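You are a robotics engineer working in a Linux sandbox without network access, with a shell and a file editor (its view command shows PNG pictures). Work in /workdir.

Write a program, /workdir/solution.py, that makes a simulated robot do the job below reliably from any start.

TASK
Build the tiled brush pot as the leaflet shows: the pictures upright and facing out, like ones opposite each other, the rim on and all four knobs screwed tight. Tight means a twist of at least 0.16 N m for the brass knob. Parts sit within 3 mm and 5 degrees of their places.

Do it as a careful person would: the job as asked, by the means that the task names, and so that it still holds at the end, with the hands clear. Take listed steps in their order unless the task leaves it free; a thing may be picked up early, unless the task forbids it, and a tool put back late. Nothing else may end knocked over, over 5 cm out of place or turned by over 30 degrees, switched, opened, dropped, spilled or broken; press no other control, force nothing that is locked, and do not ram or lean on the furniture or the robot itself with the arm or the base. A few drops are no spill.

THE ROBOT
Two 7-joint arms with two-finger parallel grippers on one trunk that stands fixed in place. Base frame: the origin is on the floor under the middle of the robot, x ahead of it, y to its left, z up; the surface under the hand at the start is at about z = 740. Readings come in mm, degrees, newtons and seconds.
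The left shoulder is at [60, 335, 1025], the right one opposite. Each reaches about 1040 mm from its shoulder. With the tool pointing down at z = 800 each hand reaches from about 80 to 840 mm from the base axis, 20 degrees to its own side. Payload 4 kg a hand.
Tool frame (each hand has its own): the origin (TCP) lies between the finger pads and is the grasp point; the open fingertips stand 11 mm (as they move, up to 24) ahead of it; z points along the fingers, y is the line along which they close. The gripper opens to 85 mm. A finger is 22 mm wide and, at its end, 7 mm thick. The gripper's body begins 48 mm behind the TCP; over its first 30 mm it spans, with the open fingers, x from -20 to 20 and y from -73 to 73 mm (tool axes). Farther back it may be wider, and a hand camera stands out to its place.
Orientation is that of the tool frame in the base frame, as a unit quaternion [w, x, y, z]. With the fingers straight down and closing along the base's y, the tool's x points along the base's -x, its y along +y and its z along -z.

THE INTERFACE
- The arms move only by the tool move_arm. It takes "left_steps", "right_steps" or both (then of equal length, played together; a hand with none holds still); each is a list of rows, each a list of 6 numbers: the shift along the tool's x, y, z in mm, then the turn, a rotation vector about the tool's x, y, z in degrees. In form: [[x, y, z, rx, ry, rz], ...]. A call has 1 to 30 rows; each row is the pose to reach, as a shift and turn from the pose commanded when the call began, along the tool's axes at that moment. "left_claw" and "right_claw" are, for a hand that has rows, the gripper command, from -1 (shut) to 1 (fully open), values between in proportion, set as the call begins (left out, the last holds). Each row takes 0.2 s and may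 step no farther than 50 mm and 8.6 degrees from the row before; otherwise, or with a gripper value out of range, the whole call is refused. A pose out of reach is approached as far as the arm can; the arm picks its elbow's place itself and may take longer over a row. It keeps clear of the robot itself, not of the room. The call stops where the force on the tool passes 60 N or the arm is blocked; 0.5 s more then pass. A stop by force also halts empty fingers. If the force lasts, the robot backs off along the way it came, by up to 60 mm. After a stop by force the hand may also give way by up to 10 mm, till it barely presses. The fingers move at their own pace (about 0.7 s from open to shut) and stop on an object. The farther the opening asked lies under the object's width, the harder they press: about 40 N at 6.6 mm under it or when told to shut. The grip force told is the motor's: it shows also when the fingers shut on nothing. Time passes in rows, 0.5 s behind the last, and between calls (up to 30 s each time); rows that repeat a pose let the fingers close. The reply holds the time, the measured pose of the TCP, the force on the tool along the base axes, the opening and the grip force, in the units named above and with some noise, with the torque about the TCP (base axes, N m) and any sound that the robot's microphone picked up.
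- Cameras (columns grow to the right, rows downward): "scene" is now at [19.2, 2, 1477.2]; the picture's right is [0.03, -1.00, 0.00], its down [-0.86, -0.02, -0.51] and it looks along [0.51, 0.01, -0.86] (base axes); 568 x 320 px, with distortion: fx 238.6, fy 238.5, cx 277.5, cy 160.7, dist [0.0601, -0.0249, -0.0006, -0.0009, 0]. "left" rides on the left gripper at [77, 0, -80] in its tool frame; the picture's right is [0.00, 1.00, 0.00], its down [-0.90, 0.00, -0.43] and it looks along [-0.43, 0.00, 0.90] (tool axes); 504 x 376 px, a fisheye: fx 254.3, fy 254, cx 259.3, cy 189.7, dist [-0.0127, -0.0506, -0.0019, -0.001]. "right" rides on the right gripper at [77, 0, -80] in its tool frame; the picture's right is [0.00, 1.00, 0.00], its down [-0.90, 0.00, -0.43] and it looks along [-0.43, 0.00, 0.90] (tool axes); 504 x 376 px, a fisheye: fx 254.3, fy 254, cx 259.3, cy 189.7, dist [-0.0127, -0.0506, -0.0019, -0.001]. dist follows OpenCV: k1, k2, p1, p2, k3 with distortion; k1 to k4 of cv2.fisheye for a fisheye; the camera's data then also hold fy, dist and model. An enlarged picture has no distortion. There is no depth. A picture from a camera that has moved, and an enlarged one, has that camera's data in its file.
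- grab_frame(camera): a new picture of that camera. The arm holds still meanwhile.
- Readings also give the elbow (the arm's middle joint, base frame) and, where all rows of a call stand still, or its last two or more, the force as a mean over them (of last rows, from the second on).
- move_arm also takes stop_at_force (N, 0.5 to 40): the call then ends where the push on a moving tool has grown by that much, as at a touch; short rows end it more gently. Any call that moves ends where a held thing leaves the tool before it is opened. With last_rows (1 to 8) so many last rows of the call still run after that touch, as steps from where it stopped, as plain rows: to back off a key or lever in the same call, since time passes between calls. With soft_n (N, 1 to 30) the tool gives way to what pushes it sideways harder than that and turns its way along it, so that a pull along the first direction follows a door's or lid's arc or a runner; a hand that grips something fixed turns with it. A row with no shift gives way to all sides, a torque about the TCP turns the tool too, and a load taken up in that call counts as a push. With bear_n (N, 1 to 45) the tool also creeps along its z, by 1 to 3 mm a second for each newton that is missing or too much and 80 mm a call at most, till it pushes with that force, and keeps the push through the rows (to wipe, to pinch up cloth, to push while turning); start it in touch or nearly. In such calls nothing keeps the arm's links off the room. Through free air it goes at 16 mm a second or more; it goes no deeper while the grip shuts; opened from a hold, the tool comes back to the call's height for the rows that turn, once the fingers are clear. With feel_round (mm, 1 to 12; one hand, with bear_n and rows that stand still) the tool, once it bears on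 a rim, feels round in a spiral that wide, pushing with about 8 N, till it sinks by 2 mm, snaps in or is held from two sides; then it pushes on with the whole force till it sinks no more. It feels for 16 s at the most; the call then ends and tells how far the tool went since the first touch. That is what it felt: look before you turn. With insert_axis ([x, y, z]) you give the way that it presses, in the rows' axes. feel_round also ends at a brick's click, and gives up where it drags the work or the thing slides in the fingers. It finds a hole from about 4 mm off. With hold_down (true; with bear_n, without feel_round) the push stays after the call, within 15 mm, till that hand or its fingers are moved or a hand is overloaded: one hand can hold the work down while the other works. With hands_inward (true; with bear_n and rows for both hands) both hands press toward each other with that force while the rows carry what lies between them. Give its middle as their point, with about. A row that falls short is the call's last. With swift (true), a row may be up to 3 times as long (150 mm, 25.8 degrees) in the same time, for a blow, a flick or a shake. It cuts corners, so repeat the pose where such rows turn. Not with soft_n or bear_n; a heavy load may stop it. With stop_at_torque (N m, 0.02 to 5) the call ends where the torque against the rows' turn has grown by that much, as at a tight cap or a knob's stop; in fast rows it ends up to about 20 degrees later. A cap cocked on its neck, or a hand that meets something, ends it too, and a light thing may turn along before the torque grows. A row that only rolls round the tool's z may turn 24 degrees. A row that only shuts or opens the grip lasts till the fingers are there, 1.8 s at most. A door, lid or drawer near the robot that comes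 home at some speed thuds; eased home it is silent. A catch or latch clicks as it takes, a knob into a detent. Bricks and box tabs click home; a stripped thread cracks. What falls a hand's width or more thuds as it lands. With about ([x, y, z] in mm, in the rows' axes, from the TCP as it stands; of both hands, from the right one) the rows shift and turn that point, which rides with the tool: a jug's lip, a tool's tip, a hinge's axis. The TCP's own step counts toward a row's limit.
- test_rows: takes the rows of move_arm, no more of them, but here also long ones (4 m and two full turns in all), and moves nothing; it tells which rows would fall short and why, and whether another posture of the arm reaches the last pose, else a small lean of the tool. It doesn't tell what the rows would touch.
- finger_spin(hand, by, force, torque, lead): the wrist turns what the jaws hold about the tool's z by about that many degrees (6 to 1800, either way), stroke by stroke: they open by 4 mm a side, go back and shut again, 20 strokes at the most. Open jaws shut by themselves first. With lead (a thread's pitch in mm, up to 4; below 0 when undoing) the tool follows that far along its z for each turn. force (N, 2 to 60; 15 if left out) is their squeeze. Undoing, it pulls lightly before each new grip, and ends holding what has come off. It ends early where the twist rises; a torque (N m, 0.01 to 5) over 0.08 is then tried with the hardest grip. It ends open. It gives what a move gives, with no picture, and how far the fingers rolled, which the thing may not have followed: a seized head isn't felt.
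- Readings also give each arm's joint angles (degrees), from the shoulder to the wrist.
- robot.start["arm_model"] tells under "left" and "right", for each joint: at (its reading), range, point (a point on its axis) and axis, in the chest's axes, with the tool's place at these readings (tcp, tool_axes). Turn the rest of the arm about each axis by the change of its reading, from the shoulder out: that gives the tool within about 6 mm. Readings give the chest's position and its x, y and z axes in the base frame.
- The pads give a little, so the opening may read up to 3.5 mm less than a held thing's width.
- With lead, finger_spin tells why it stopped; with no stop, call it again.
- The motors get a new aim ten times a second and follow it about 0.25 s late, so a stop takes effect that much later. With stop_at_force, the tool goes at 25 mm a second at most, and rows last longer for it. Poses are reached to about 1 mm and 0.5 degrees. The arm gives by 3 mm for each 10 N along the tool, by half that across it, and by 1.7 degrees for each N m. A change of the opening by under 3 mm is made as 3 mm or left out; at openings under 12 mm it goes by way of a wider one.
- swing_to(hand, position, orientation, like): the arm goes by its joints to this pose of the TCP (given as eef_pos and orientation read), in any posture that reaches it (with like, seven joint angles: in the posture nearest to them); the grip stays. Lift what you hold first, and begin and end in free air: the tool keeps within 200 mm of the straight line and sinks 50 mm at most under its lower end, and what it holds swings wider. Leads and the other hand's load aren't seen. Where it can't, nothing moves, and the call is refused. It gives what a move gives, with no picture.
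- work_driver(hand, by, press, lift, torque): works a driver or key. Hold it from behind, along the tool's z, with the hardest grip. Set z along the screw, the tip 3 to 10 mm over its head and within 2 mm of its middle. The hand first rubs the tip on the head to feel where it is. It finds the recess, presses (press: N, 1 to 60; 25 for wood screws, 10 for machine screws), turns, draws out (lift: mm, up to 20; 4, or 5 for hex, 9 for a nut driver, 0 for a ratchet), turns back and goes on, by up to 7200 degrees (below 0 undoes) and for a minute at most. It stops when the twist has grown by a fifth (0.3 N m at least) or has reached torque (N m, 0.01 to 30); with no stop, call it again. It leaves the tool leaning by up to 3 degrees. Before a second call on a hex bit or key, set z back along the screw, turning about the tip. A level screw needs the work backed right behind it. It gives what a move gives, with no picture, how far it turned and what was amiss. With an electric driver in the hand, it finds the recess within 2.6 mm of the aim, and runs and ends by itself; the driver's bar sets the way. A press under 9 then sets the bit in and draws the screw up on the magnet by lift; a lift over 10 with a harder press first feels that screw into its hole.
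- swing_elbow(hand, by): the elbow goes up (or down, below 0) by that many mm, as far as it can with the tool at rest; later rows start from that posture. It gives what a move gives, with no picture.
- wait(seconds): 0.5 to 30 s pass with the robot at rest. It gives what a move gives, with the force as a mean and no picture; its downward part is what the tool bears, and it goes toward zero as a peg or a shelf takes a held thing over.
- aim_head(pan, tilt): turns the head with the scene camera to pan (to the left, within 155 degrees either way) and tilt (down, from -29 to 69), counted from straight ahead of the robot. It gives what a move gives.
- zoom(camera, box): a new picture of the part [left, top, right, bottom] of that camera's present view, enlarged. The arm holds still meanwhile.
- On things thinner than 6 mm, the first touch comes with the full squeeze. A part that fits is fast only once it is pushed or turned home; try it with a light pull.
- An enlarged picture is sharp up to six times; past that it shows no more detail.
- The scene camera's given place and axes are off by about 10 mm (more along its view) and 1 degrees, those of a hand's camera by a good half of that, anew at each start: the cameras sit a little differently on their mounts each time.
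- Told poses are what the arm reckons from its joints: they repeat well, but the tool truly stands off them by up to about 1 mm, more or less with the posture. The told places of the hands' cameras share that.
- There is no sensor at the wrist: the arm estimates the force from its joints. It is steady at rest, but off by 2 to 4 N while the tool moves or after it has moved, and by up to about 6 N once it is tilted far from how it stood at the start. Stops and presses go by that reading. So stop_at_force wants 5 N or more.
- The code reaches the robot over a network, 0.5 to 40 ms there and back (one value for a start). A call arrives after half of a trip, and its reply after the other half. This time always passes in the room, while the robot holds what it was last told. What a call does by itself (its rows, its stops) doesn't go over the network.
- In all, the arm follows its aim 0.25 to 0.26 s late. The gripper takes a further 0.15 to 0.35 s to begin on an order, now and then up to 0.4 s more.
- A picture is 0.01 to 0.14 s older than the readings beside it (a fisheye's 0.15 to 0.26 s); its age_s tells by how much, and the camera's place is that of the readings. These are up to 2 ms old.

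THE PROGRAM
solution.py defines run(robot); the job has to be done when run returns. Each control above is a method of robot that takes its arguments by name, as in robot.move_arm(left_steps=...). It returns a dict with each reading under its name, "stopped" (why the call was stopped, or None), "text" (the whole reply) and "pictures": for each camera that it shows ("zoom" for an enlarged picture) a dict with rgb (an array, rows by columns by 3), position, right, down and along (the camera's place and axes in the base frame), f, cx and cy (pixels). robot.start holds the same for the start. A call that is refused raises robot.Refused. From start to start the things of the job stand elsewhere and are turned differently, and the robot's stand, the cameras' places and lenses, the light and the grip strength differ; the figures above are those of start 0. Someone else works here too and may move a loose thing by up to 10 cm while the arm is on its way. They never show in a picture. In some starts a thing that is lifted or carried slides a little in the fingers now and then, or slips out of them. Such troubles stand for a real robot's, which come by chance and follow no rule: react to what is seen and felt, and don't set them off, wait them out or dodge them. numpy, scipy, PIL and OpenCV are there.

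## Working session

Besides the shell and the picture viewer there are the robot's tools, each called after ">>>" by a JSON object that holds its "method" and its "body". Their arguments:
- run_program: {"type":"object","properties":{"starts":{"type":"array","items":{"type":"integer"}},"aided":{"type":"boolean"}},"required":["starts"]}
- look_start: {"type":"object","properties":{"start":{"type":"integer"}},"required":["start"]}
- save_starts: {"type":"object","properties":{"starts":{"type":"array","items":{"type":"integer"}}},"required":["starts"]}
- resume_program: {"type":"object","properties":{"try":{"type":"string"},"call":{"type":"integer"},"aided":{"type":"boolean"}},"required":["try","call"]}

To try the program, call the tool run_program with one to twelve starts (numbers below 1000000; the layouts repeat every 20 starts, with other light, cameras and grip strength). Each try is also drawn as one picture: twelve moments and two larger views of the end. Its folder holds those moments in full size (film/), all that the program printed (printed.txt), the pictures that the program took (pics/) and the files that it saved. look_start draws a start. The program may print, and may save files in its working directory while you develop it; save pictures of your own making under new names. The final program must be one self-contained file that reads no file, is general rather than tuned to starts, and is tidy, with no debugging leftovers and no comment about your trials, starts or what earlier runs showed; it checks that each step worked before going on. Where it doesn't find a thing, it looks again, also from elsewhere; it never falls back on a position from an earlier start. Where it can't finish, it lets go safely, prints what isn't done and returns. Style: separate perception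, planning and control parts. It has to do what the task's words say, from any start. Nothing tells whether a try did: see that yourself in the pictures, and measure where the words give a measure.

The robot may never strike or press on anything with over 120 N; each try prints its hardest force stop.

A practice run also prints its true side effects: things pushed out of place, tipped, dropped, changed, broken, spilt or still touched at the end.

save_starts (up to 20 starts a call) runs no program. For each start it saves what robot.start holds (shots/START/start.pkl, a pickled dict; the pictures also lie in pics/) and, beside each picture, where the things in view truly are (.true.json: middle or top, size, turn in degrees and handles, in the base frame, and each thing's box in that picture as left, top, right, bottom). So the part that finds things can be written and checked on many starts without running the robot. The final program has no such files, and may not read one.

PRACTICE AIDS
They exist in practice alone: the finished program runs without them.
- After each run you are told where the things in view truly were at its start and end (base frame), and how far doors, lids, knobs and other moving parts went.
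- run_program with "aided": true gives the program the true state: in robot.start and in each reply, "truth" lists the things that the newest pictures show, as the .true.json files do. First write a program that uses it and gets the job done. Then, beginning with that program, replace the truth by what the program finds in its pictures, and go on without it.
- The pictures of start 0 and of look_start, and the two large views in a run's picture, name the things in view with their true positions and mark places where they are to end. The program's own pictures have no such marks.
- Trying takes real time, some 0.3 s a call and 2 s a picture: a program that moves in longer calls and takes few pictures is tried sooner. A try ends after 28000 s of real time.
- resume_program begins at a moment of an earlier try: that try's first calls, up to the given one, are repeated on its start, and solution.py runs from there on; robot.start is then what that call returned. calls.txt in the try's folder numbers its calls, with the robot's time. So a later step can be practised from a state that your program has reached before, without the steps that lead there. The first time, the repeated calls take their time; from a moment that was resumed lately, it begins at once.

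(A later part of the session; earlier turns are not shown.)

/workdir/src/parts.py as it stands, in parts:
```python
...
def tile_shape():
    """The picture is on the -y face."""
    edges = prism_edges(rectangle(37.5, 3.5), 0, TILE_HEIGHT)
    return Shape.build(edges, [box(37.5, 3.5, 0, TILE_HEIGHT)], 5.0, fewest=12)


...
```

```bash
cd /workdir; sed -i 's/edges = prism_edges(rectangle(37.5, 3.5), 0, TILE_HEIGHT)/edges = prism_edges(rectangle(37.25, 3.45), 0.2, TILE_HEIGHT - 0.5)/; s/return Shape.build(edges, \[box(37.5, 3.5, 0, TILE_HEIGHT)\], 5.0, fewest=12)/return Shape.build(edges, [box(37.25, 3.45, 0, TILE_HEIGHT - 0.5)], 5.0, fewest=12)/' src/parts.py; sed -n '935,990p;1010,1038p;1085,1133p;1153,1189p' runs/012_start0/log.txt | cut -c1-230
```

```text
[715|935]       move_a l 1 {} [482.3 -25.5 907. ] F [-2.6  2.1 -1.1] w 21.1 j [ 23  44 -29  72  19  69 108] 
[716|936]       move_a l 1 {} [483.6 -24.2 906.7] F [-2.3  0.9 -0.2] w 21.1 j [ 23  44 -30  72  18  69 109] 
[717|937]       move_a l 1 {} [483.4 -25.  907.3] F [-2.7  0.5 -1.3] w 21.1 j [ 22  44 -30  73  19  68 108] 
[717|937]    homed [ 0.5 -0.   0.1] ang [-0.3 -0.3  0.1]
[718|938]       move_a l 7 {'stop_at_force': 6.0} [482.7 -25.6 903.5] F [-1.   1.5 -0.3] w 21.1 j [ 23  44 -29  73  19  69 109] STOP
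[719|940]       move_a l 5 {'stop_at_force': 6.0} [483.2 -25.6 903.5] F [-0.5  1.2  0.2] w 21.1 j [ 23  44 -29  72  19  69 108] STOP
[720|941]       move_a l 1 {} [482.6 -25.7 908.3] F [-0.5  0.9  0.1] w 21.1 j [ 23  44 -30  72  18  69 108] 
[721|941]       move_a l 1 {} [486.1 -24.1 906.9] F [-2.1 -0.2  0.4] w 21.1 j [ 22  44 -29  73  18  68 107] 
[721|941]    homed [-0.3 -0.2 -0.6] ang [-0.3 -0.3 -0. ]
[722|943]       move_a l 6 {'stop_at_force': 6.0} [487.5 -23.7 899.1] F [1.7 0.9 1.7] w 21.1 j [ 23  45 -29  72  19  68 107] 
[723|944]       move_a l 4 {'stop_at_force': 6.0} [487.5 -23.7 899.1] F [-1.   3.4 -0.1] w 21.1 j [ 23  45 -29  72  19  68 107] STOP
[723|944] < lower True
[724|946]       move_a l 1 {'left_claw': -0.10588235294117643} [487.9 -25.  898.9] F [-1.6  0.6 -1.2] w 38.1 j [ 23  45 -29  72  19  69 107] 
[724|946] < mount 
[724|946] < do_step 
[724|946] > do_step ('twist', None, [0])
[724|946] > screw 
[725|947]       move_a l 3 {} [487.6 -25.2 929.4] F [-1.9  0.3 -1.1] w 38.1 j [ 23  43 -30  69  18  73 108] 
[726|951]       move_a l 17 {} [486.2 -24.6 941.8] F [-1.8  0.3 -1.4] w 38.1 j [39 36  0 73  0 67 -2] 
[727|955]       move_a l 19 {} [486.6 -23.7 954.5] F [-0.6  1.5 -0.5] w 38.1 j [  55   38   29   71  -18   74 -109] 
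[728|955]   fit#142 follow_pot basex11 v115x1 s0.36 n625 d[ 0.9  0.2 -0.1] r[-0.  -0.  -0.4] vs truth [-0.3 -0.2  0.5] yaw -89.8
[728|955]   fit#143 follow_pot basex1 v115x1 s0.37 n114 d[-0.4 -0.1 -0. ] r[ 0.  -0.  -0.1] vs truth [-0.7 -0.3  0.4] yaw -89.9
[729|955]   fit#144 screw knobx1 v116x1 s0.44 n108 d[-0.  -1.9  1.3] r[-0.1  0.1  1. ] vs truth [-0.5 -2.3  0.2] yaw 59.2
[730|957]       move_a l 3 {} [485.3 -24.4 914.4] F [-1.4  1.9  0.1] w 38.1 j [  55   40   28   75  -19   68 -109] 
[731|958]       move_a l 3 {} [485.4 -24.4 899.7] F [-0.5  1.2 -0.1] w 38.1 j [  55   41   28   76  -20   66 -108] 
[731|958]    homed [-0.3 -0.1  0.1] ang [ 0.  0. -0.]
[732|959]       move_a l 1 {'left_claw': -1.0} [485.5 -24.4 899.7] F [-0.5  1.1  0.2] w 21.5 j [  55   41   28   76  -20   66 -108] 
[733|964]       move_a l 23 {'stop_at_torque': 0.3} [485.4 -24.3 898.8] F [-1.7  0.4 -0.4] w 21.1 j [ 20  45 -36  74  27  68 120] 
[734|965]       move_a l 1 {'left_claw': -0.24705882352941178} [485.4 -24.4 898.9] F [-2.3  0.3  0.1] w 31.8 j [ 20  45 -36  74  27  68 120] 
[735|970]       move_a l 23 {} [486.2 -23.7 899.3] F [-1.6  0.4  1. ] w 31.8 j [  55   42   29   76  -21   66 -108] 
[736|972]       move_a l 1 {'left_claw': -1.0} [485.8 -23.8 899.6] F [-3.   0.7  0.7] w 20.7 j [  55   41   29   76  -21   66 -108] 
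[737|977]       move_a l 24 {'stop_at_torque': 0.3} [484.9 -24.4 898.2] F [-4.2  1.2  3.6] w 20.4 j [ 20  46 -37  74  28  68 120] 
[738|978]       move_a l 1 {'left_claw': -0.24705882352941178} [485.8 -24.3 897.4] F [-0.7  1.2 -0.2] w 32.6 j [ 20  46 -37  74  28  68 120] 
[739|984]       move_a l 24 {} [485.4 -24.4 898.2] F [-1.8  0.6 -0.9] w 32.6 j [  55   41   28   76  -20   66 -108] 
[740|985]       move_a l 1 {'left_claw': -1.0} [485.5 -24.3 898.2] F [-1.4  0.7 -0.7] w 20.7 j [  55   41   28   76  -20   66 -108] 
[741|989]       move_a l 23 {'stop_at_torque': 0.3} [485.5 -24.5 897.7] F [-1.  -0.1 -1. ] w 20.7 j [ 31  41 -14  75  10  64  40] STOP
[741|989]    ! move_arm ['stopped in row 17 (left hand): the torque grew by the amount asked; the commanded pose is now the measured one']
[742|990]       move_a l 1 {'left_claw': -0.24705882352941178} [485.6 -24.4 897.7] F [-0.9  0.3 -1. ] w 32.6 j [ 31  41 -14  75  10  64  40] 
[743|994]       move_a l 16 {} [485.4 -24.6 897.1] F [-1.5  1.2 -0.2] w 32.6 j [  54   41   27   77  -19   65 -109] 
[744|1004]       finger l 0 {'by': 140, 'torque': 0.06, 'lead': 1.0} [485.6 -24.1 896.8] F [-1.3  0.1  0.3] w 31.8 j [ 33  41 -11  75   8  64  10] 
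[744|1004]    ! finger_spin ['fingers rolled: 140.0', 'strokes: 2']
[745|1014]       finger l 0 {'by': 140, 'torque': 0.06, 'lead': 1.0} [485.8 -24.4 896.3] F [-2.8  1.3 -0.6] w 31.8 j [ 17  48 -45  74  34  70 132] 
[745|1014]    ! finger_spin ['fingers rolled: 140.0', 'strokes: 2']
[746|1030]       finger l 0 {'by': 140, 'torque': 0.06, 'lead': 1.0} [485.6 -24.4 895.9] F [-2.5  0.9 -0.3] w 32.6 j [ 15  49 -49  75  37  71 150] 
[746|1030]    ! finger_spin ['fingers rolled: 140.0', 'strokes: 2']
[747|1056]       finger l 0 {'by': 140, 'torque': 0.06, 'lead': 1.0} [485.7 -23.9 896.2] F [-0.4  0.   0.2] w 33.3 j [ 26  42 -25  75  19  65  62] 
[747|1056]    ! finger_spin ['fingers rolled: 140.0', 'strokes: 3']
[748|1073]       finger l 0 {'by': 140, 'torque': 0.06, 'lead': 1.0} [485.8 -24.2 896.1] F [-1.3  2.1 -0.8] w 32.6 j [ 23  44 -30  75  22  66  80] 
[748|1073]    ! finger_spin ['fingers rolled: 140.0', 'strokes: 3']
[749|1092]       finger l 0 {'by': 140, 'torque': 0.06, 'lead': 1.0} [484.9 -24.7 895.5] F [-2.1  2.4 -1. ] w 32.6 j [ 21  44 -35  76  26  66  97] 
[749|1092]    ! finger_spin ['fingers rolled: 140.0', 'strokes: 3']
[750|1109]       finger l 0 {'by': 140, 'torque': 0.06, 'lead': 1.0} [485.4 -24.4 895.1] F [-2.3  0.7 -0.6] w 31.1 j [ 19  46 -39  76  29  67 115] 
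[750|1109]    ! finger_spin ['fingers rolled: 140.0', 'strokes: 2']
[751|1127]       finger l 0 {'by': 140, 'torque': 0.06, 'lead': 1.0} [486.  -24.2 895.3] F [-1.9  2.2  0.3] w 32.6 j [ 17  47 -44  75  33  69 133] 
[751|1127]    ! finger_spin ['fingers rolled: 140.0', 'strokes: 2']
[751|1127] PRINT Looking again: the knob does not come tight.
[769|1151] > do_step ('twist', None, [0])
[769|1151] > screw 
[770|1158]       move_a r 3 {} [ 439.8  -59.8 1115.1] F [-0.3 -1.9  0.7] w 30.0 j [ 36  21   1  67   0  91 161] 
[771|1159]       move_a r 1 {'right_claw': -0.10588235294117643} [ 439.8  -59.8 1115.1] F [-0.4 -1.7  0.7] w 38.1 j [ 36  21   1  67   0  91 161] 
[772|1162]       move_a r 10 {} [485.2 -24.4 955. ] F [-0.6 -1.7 -1.3] w 38.1 j [ 38  33   5  77  -2  69 143] 
[773|1162]   fit#152 follow_pot basex11 v125x1 s0.51 n657 d[ 0.2  0.9 -0.5] r[ 0.  -0.   0.2] vs truth [-0.9  0.4  0.2] yaw -89.5
[773|1162]   fit#153 follow_pot basex1 v125x1 s0.47 n114 d[-0.2 -0.1  0. ] r[ 0. -0.  0.] vs truth [-1.1  0.3  0.3] yaw -89.5
[774|1162]   fit#154 screw knobx1 v126x1 s0.47 n104 d[ 0.1  0.1 -0.9] r[ 0.1 -0.2  3.2] vs truth [-0.6  1.5  2.9] yaw 79.7
[775|1164]       move_a r 4 {} [485.3 -23.5 914.2] F [ 0.1 -1.7  0.7] w 38.1 j [ 38  35   4  82  -2  62 143] 
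[776|1165]       move_a r 3 {} [485.7 -23.2 899.7] F [-1.1 -1.  -0.1] w 38.1 j [ 38  36   4  82  -2  61 142] 
[777|1165]       move_a r 1 {} [485.1 -23.5 899.4] F [-0.5 -1.9  0. ] w 38.1 j [ 38  36   4  83  -2  60 142] 
[777|1165]    homed [-0.2  0.1 -0.1] ang [-0.1 -0.2  0.1]
[778|1167]       move_a r 1 {'right_claw': -1.0} [485.1 -24.6 899.4] F [-0.6 -3.9  0.3] w 21.5 j [ 38  36   4  83  -2  60 142] 
[779|1174]       move_a r 24 {'stop_at_torque': 0.3} [486.4 -24.5 898.8] F [ 2.6 -5.4  0.6] w 21.5 j [ 70  51  68  84 -48  76 -86] 
[780|1175]       move_a r 1 {'right_claw': -0.24705882352941178} [485.  -22.2 899.1] F [-2.  -1.2  0. ] w 32.6 j [ 70  51  68  84 -48  76 -86] 
[781|1180]       move_a r 23 {} [485.6 -24.8 898. ] F [-0.1 -2.3  0.4] w 32.6 j [ 38  36   4  83  -3  60 143] 
[782|1181]       move_a r 1 {'right_claw': -1.0} [485.8 -24.1 898.8] F [-0.2 -1.6  0. ] w 21.8 j [ 38  36   4  83  -3  60 143] 
[783|1184]       move_a r 24 {'stop_at_torque': 0.3} [485.5 -24.3 898.5] F [-0.6 -0.8 -1.7] w 20.7 j [ 55  39  34  84 -23  63  39] STOP
[783|1184]    ! move_arm ['stopped in row 12 (right hand): the torque grew by the amount asked; the commanded pose is now the measured one']
[784|1186]       move_a r 1 {'right_claw': -0.24705882352941178} [485.5 -24.4 898.5] F [ 0.3 -1.7 -1.8] w 31.4 j [ 55  39  34  84 -23  63  40] 
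[785|1188]       move_a r 11 {} [486.2 -23.7 898.3] F [-0.7 -2.6 -1.2] w 31.4 j [ 38  36   4  83  -2  60 143] 
[786|1200]       finger r 0 {'by': 140, 'torque': 0.06, 'lead': 1.0} [484.8 -25.6 898.3] F [ 0.3 -3.2  0.9] w 32.6 j [ 37  36   3  83  -2  60 143] STOP
[786|1200]    ! finger_spin ['fingers rolled: 0.0', 'strokes: 2', 'stopped: the twist at the wrist rose to the torque asked for']
[787|1214]       finger r 0 {'by': 40, 'torque': 0.28, 'lead': 1.0} [483.6 -27.2 898.6] F [-0.4 -2.2  0.3] w 32.6 j [30 36 -9 83  6 59 97] 
[787|1214]    ! finger_spin ['fingers rolled: 40.0', 'strokes: 2']
[788|1215]       move_a r 1 {'right_claw': -0.10588235294117643} [483.6 -27.2 898.7] F [-0.4 -2.1  0.4] w 38.5 j [30 36 -9 83  6 59 97] 
[789|1217]       move_a r 6 {} [483.4 -26.1 954. ] F [-0.8 -2.3 -0.3] w 38.5 j [ 29  33 -10  78   5  68  97] 
[789|1217] < screw 
[789|1217] < do_step 
[825|1261]       move_a r 6 {'stop_at_force': 6.0} [396.8   0.3 905.2] F [-0.5 -2.4  0. ] w 21.8 j [48 30  6 93 -3 56 21] STOP
[826|1262]       move_a r 5 {'stop_at_force': 6.0} [396.8   0.3 905.2] F [-1.4 -2.4  0. ] w 21.8 j [48 30  6 93 -3 56 21] STOP
[827|1263]       move_a r 1 {} [396.9  -0.1 910.4] F [-0.9 -3.2 -1. ] w 21.8 j [48 29  5 92 -3 58 21] 
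[828|1264]       move_a r 1 {} [396.7   2.4 908.8] F [ 0.3 -1.6 -1.1] w 21.8 j [48 30  5 92 -3 58 21] 
[828|1264]    homed [-0.4  0.  -0.4] ang [-0.1  0.   0.1]
[829|1265]       move_a r 6 {'stop_at_force': 6.0} [396.8   2.3 904.9] F [-0.7 -1.6  0.5] w 21.8 j [48 30  5 93 -3 56 21] STOP
[830|1266]       move_a r 4 {'stop_at_force': 6.0} [397.3   2.5 905.1] F [-1.5 -3.4  0.5] w 21.8 j [48 30  5 93 -3 57 20] STOP
[831|1267]       move_a r 1 {} [397.1   2.4 910.3] F [ 0.  -3.4 -0.8] w 21.8 j [48 29  5 92 -3 57 20] 
[832|1268]       move_a r 1 {} [394.6  -0.3 908.8] F [-0.2 -1.7 -0.4] w 21.8 j [47 30  5 93 -3 58 23] 
[832|1268]    homed [-0.1 -0.3 -0.3] ang [-0.1  0.6  0.2]
[833|1270]       move_a r 6 {'stop_at_force': 6.0} [395.   -0.2 904.2] F [ 0.1 -2.1  1.3] w 21.8 j [47 30  5 93 -2 56 22] STOP
[834|1271]       move_a r 4 {'stop_at_force': 6.0} [394.1  -0.7 901.1] F [-0.6 -5.2  4.5] w 21.8 j [47 30  5 94 -3 55 22] 
[835|1272]       move_a r 4 {'stop_at_force': 6.0} [394.1  -0.6 901. ] F [ 0.3 -2.6 -0.4] w 21.8 j [47 30  4 94 -3 56 22] STOP
[835|1272] < lower True
[836|1273]       move_a r 1 {'right_claw': -0.10588235294117643} [394.1  -0.6 901. ] F [ 0.  -2.5 -0.9] w 37.7 j [47 30  4 94 -3 56 22] 
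[836|1273] < mount 
[836|1273] < do_step 
[836|1273] > do_step ('twist', None, [3])
[836|1273] > screw 
[837|1274]       move_a r 3 {} [394.1  -0.5 931.8] F [ 0.2 -2.6 -1. ] w 37.7 j [47 28  4 91 -2 60 22] 
[838|1279]       move_a r 20 {} [394.7   1.3 953.7] F [ 0.2 -2.5  0.6] w 37.7 j [ 28  29 -25  88  13  65 129] 
[839|1279]   fit#159 follow_pot basex12 v130x1 s0.33 n739 d[-0.5  0.1  0.2] r[-0.   0.  -0.2] vs truth [-0.9  1.2  0.6] yaw -90.0
[839|1279]   fit#160 follow_pot basex1 v130x1 s0.47 n206 d[-0.1 -0.2  0.1] r[-0.  -0.1 -0.1] vs truth [-1.   1.   0.8] yaw -90.1
[840|1279]   fit#161 screw knobx1 v131x1 s0.45 n104 d[1.3 0.3 1.8] r[ 0.4 -0.2  0.6] vs truth [0.3 0.9 1.2] yaw 71.4
[841|1280]       move_a r 3 {} [393.8   1.6 915.2] F [-0.8 -1.9 -0.3] w 37.7 j [ 28  31 -24  92  14  58 127] 
[842|1282]       move_a r 3 {} [394.2   2.  900.4] F [ 0.1 -2.1  0.8] w 37.7 j [ 29  32 -24  93  15  57 126] 
[842|1282]    homed [0.2 0.3 0.2] ang [-0.3 -0.1 -0.1]
[843|1283]       move_a r 1 {'right_claw': -1.0} [393.8   1.  900.5] F [-1.7 -5.4  0.8] w 21.5 j [ 29  33 -24  93  15  57 126] 
[844|1288]       move_a r 23 {'stop_at_torque': 0.3} [394.6   1.9 900.2] F [ 0.2 -3.8 -0.1] w 21.1 j [50 30  9 95 -6 55 17] STOP
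[844|1288]    ! move_arm ['stopped in row 12 (right hand): the torque grew by the amount asked; the commanded pose is now the measured one']
[845|1289]       move_a r 1 {'right_claw': -0.24705882352941178} [394.6   1.9 900.3] F [ 0.  -3.3 -0.2] w 31.8 j [50 30  9 95 -6 55 17] 
[846|1292]       move_a r 12 {} [394.6   1.6 899. ] F [ 0.  -2.1 -0.4] w 31.8 j [ 28  33 -24  93  15  56 126] 
[847|1303]       finger r 0 {'by': 140, 'torque': 0.06, 'lead': 1.0} [394.1   1.6 898.7] F [ 0.9 -1.4  0. ] w 31.4 j [40 30 -5 94  3 55 -2] 
[847|1303]    ! finger_spin ['fingers rolled: 140.0', 'strokes: 2']
[848|1313]       finger r 0 {'by': 140, 'torque': 0.06, 'lead': 1.0} [394.2   1.3 898.7] F [ 0.6 -2.  -0.1] w 31.4 j [  61   31   25   95  -15   56 -125] 
[848|1313]    ! finger_spin ['fingers rolled: 140.0', 'strokes: 2']
[849|1331]       finger r 0 {'by': 140, 'torque': 0.06, 'lead': 1.0} [394.2   1.2 898.8] F [-0.3 -1.2 -0.4] w 31.1 j [  64   32   29   95  -18   57 -142] 
[849|1331]    ! finger_spin ['fingers rolled: 140.0', 'strokes: 2']
[850|1347]       finger r 0 {'by': 140, 'torque': 0.06, 'lead': 1.0} [394.3   1.6 897.1] F [-1.1 -1.5 -0.7] w 32.6 j [  72   35   43   96  -27   59 -154] 
[850|1347]    ! finger_spin ['fingers rolled: 140.0', 'strokes: 2']
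[851|1365]       finger r 0 {'by': 140, 'torque': 0.06, 'lead': 1.0} [393.4   1.4 896.5] F [-0.9 -2.6  0.2] w 32.6 j [  74   35   46   96  -28   60 -172] 
[851|1365]    ! finger_spin ['fingers rolled: 140.0', 'strokes: 2']
[852|1390]       finger r 0 {'by': 140, 'torque': 0.06, 'lead': 1.0} [393.4   1.  896.3] F [-0.8 -3.1 -1.1] w 31.1 j [  72   35   43   96  -26   59 -134] 
[852|1390]    ! finger_spin ['fingers rolled: 140.0', 'strokes: 3']
[853|1407]       finger r 0 {'by': 140, 'torque': 0.06, 'lead': 1.0} [393.4   1.1 896. ] F [ 0.2 -3.1  0.3] w 31.1 j [  73   35   44   96  -27   59 -154] 
[853|1407]    ! finger_spin ['fingers rolled: 140.0', 'strokes: 2']
[854|1426]       finger r 0 {'by': 140, 'torque': 0.06, 'lead': 1.0} [393.9   1.3 896. ] F [-0.7 -3.6  0.4] w 32.6 j [  74   36   47   96  -28   60 -172] 
[854|1426]    ! finger_spin ['fingers rolled: 140.0', 'strokes: 2']
[854|1426] PRINT Looking again: the knob does not come tight.
[873|1456] > do_step ('twist', None, [3])
[873|1456] > screw 
[874|1464]       move_a l 3 {} [ 440.6   59.6 1115.9] F [-2.3  0.  -0.1] w 32.6 j [ 13  25 -37  66  15  93 148] 
[875|1465]       move_a l 1 {'left_claw': -0.10588235294117643} [ 440.8   59.5 1115.7] F [-2.6  1.4  0.9] w 38.5 j [ 13  25 -37  66  15  93 148] 
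[876|1469]       move_a l 20 {} [ 416.3   30.2 1032.6] F [-1.9  1.1  0. ] w 38.5 j [33 22 -9 80  3 76 10] 
[877|1474]       move_a l 21 {} [393.6   1.2 955.4] F [-2.   1.7 -0.5] w 38.5 j [  56   26   18   90   -8   64 -115] 
[878|1474]   fit#168 follow_pot basex12 v140x1 s0.37 n685 d[0.8 0.2 0.4] r[ 0.   0.  -0.1] vs truth [-0.1  0.5  1. ] yaw -90.5
[878|1474]   fit#169 follow_pot basex1 v140x1 s0.38 n74 d[ 0.1 -0.  -0.4] r[-0.  0.  0.] vs truth [0.  0.5 0.6] yaw -90.5
[879|1474]   fit#170 screw knobx1 v141x1 s0.49 n106 d[-0.1 -1.2 -0.3] r[-0.3  0.  -1.2] vs truth [-0.3 -0.5  2.3] yaw -124.7
[880|1476]       move_a l 4 {} [393.7   2.1 915. ] F [-1.7  1.6  1.1] w 38.5 j [  56   29   17   94  -10   58 -114] 
[881|1477]       move_a l 3 {} [393.8   1.4 900.2] F [-2.9  1.1 -0.4] w 38.5 j [  55   30   17   95  -10   55 -113] 
[881|1477]    homed [-0.1 -0.4 -0.1] ang [-0.2 -0.1 -0.3]
[882|1478]       move_a l 1 {'left_claw': -1.0} [393.8   1.6 900.1] F [-3.4  0.8 -0.1] w 21.8 j [  55   30   17   95  -10   56 -114] 
[883|1483]       move_a l 23 {'stop_at_torque': 0.3} [393.1   1.2 899.5] F [-5.4  0.6  0.4] w 21.8 j [ 13  40 -50  93  34  63 110] 
[884|1484]       move_a l 1 {'left_claw': -0.24705882352941178} [393.9   1.6 899.6] F [-2.2  1.4 -0.1] w 31.4 j [ 13  40 -50  93  34  63 110] 
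[885|1490]       move_a l 24 {} [393.6   1.6 900. ] F [-2.1  2.3  1.4] w 31.4 j [  56   30   18   95  -10   55 -114] 
[886|1491]       move_a l 1 {'left_claw': -1.0} [393.5   1.6 900.1] F [-2.8  1.8  1.5] w 21.8 j [  56   30   18   95  -10   55 -114] 
[887|1498]       move_a l 24 {'stop_at_torque': 0.3} [393.    1.6 899.2] F [-4.9 -1.8  0. ] w 21.8 j [ 13  40 -50  93  33  62 111] 
[888|1500]       move_a l 1 {'left_claw': -0.24705882352941178} [394.5   2.1 899. ] F [-3.4  1.3 -0.8] w 31.4 j [ 13  40 -50  93  33  62 111] 
[889|1505]       move_a l 24 {} [393.8   1.7 898.1] F [-1.4  1.3  1.3] w 31.4 j [  56   30   18   95  -11   55 -113] 
[890|1506]       move_a l 1 {'left_claw': -1.0} [393.2   1.8 898.2] F [-2.7  1.8  0.7] w 21.5 j [  56   30   18   95  -11   55 -113] 
[891|1511]       move_a l 24 {'stop_at_torque': 0.3} [394.3   1.4 898.2] F [-5.3  1.   0.9] w 21.5 j [ 13  40 -50  93  33  62 111] 
[892|1512]       move_a l 1 {'left_claw': -0.24705882352941178} [394.7   1.6 898.8] F [-2.   1.3 -0.5] w 31.4 j [ 14  39 -50  93  33  62 111] 
[893|1518]       move_a l 24 {} [393.6   1.6 897.6] F [-2.1  3.2  0.9] w 31.4 j [  56   30   18   95  -11   55 -113] 
[894|1519]       move_a l 1 {'left_claw': -1.0} [393.9   1.7 897.7] F [-2.   2.9  0.9] w 21.1 j [  57   31   18   95  -11   56 -113] 
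[895|1523]       move_a l 24 {'stop_at_torque': 0.3} [394.3   3.6 897.2] F [-1.3  2.3  1.1] w 20.7 j [ 29  32 -22  94  14  55  22] STOP
[895|1523]    ! move_arm ['stopped in row 16 (left hand): the torque grew by the amount asked; the commanded pose is now the measured one']
[896|1524]       move_a l 1 {'left_claw': -0.24705882352941178} [393.3   3.7 897.3] F [-2.9  1.1 -0.7] w 31.4 j [ 29  32 -22  94  14  55  22] 
[897|1527]       move_a l 15 {} [394.    2.2 897.7] F [-2.2  2.  -1.5] w 31.4 j [  56   30   18   96  -11   55 -113] 
[898|1539]       finger l 0 {'by': 140, 'torque': 0.06, 'lead': 1.0} [393.9   2.1 897.6] F [-1.5 -0.6  1.5] w 32.9 j [  56   30   18   96  -11   55 -111] STOP
[898|1539]    ! finger_spin ['fingers rolled: 1.0', 'strokes: 2', 'stopped: the twist at the wrist rose to the torque asked for']
[899|1552]       finger l 0 {'by': 40, 'torque': 0.28, 'lead': 1.0} [393.3   2.6 897.5] F [-3.2  2.2  0.3] w 33.7 j [ 52  30  12  95  -7  54 -92] STOP
[899|1552]    ! finger_spin ['fingers rolled: 21.0', 'strokes: 2', 'stopped: the twist at the wrist rose to the torque asked for']
[900|1553]       move_a l 1 {'left_claw': -0.10588235294117643} [393.3   2.6 897.5] F [-3.3  2.3  0.4] w 38.5 j [ 52  30  12  95  -7  54 -92] 
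[901|1555]       move_a l 6 {} [392.9   2.6 952.5] F [-3.   0.2  0.2] w 38.5 j [ 53  26  13  90  -6  63 -93] 
[901|1555] < screw 
[901|1555] < do_step 
```

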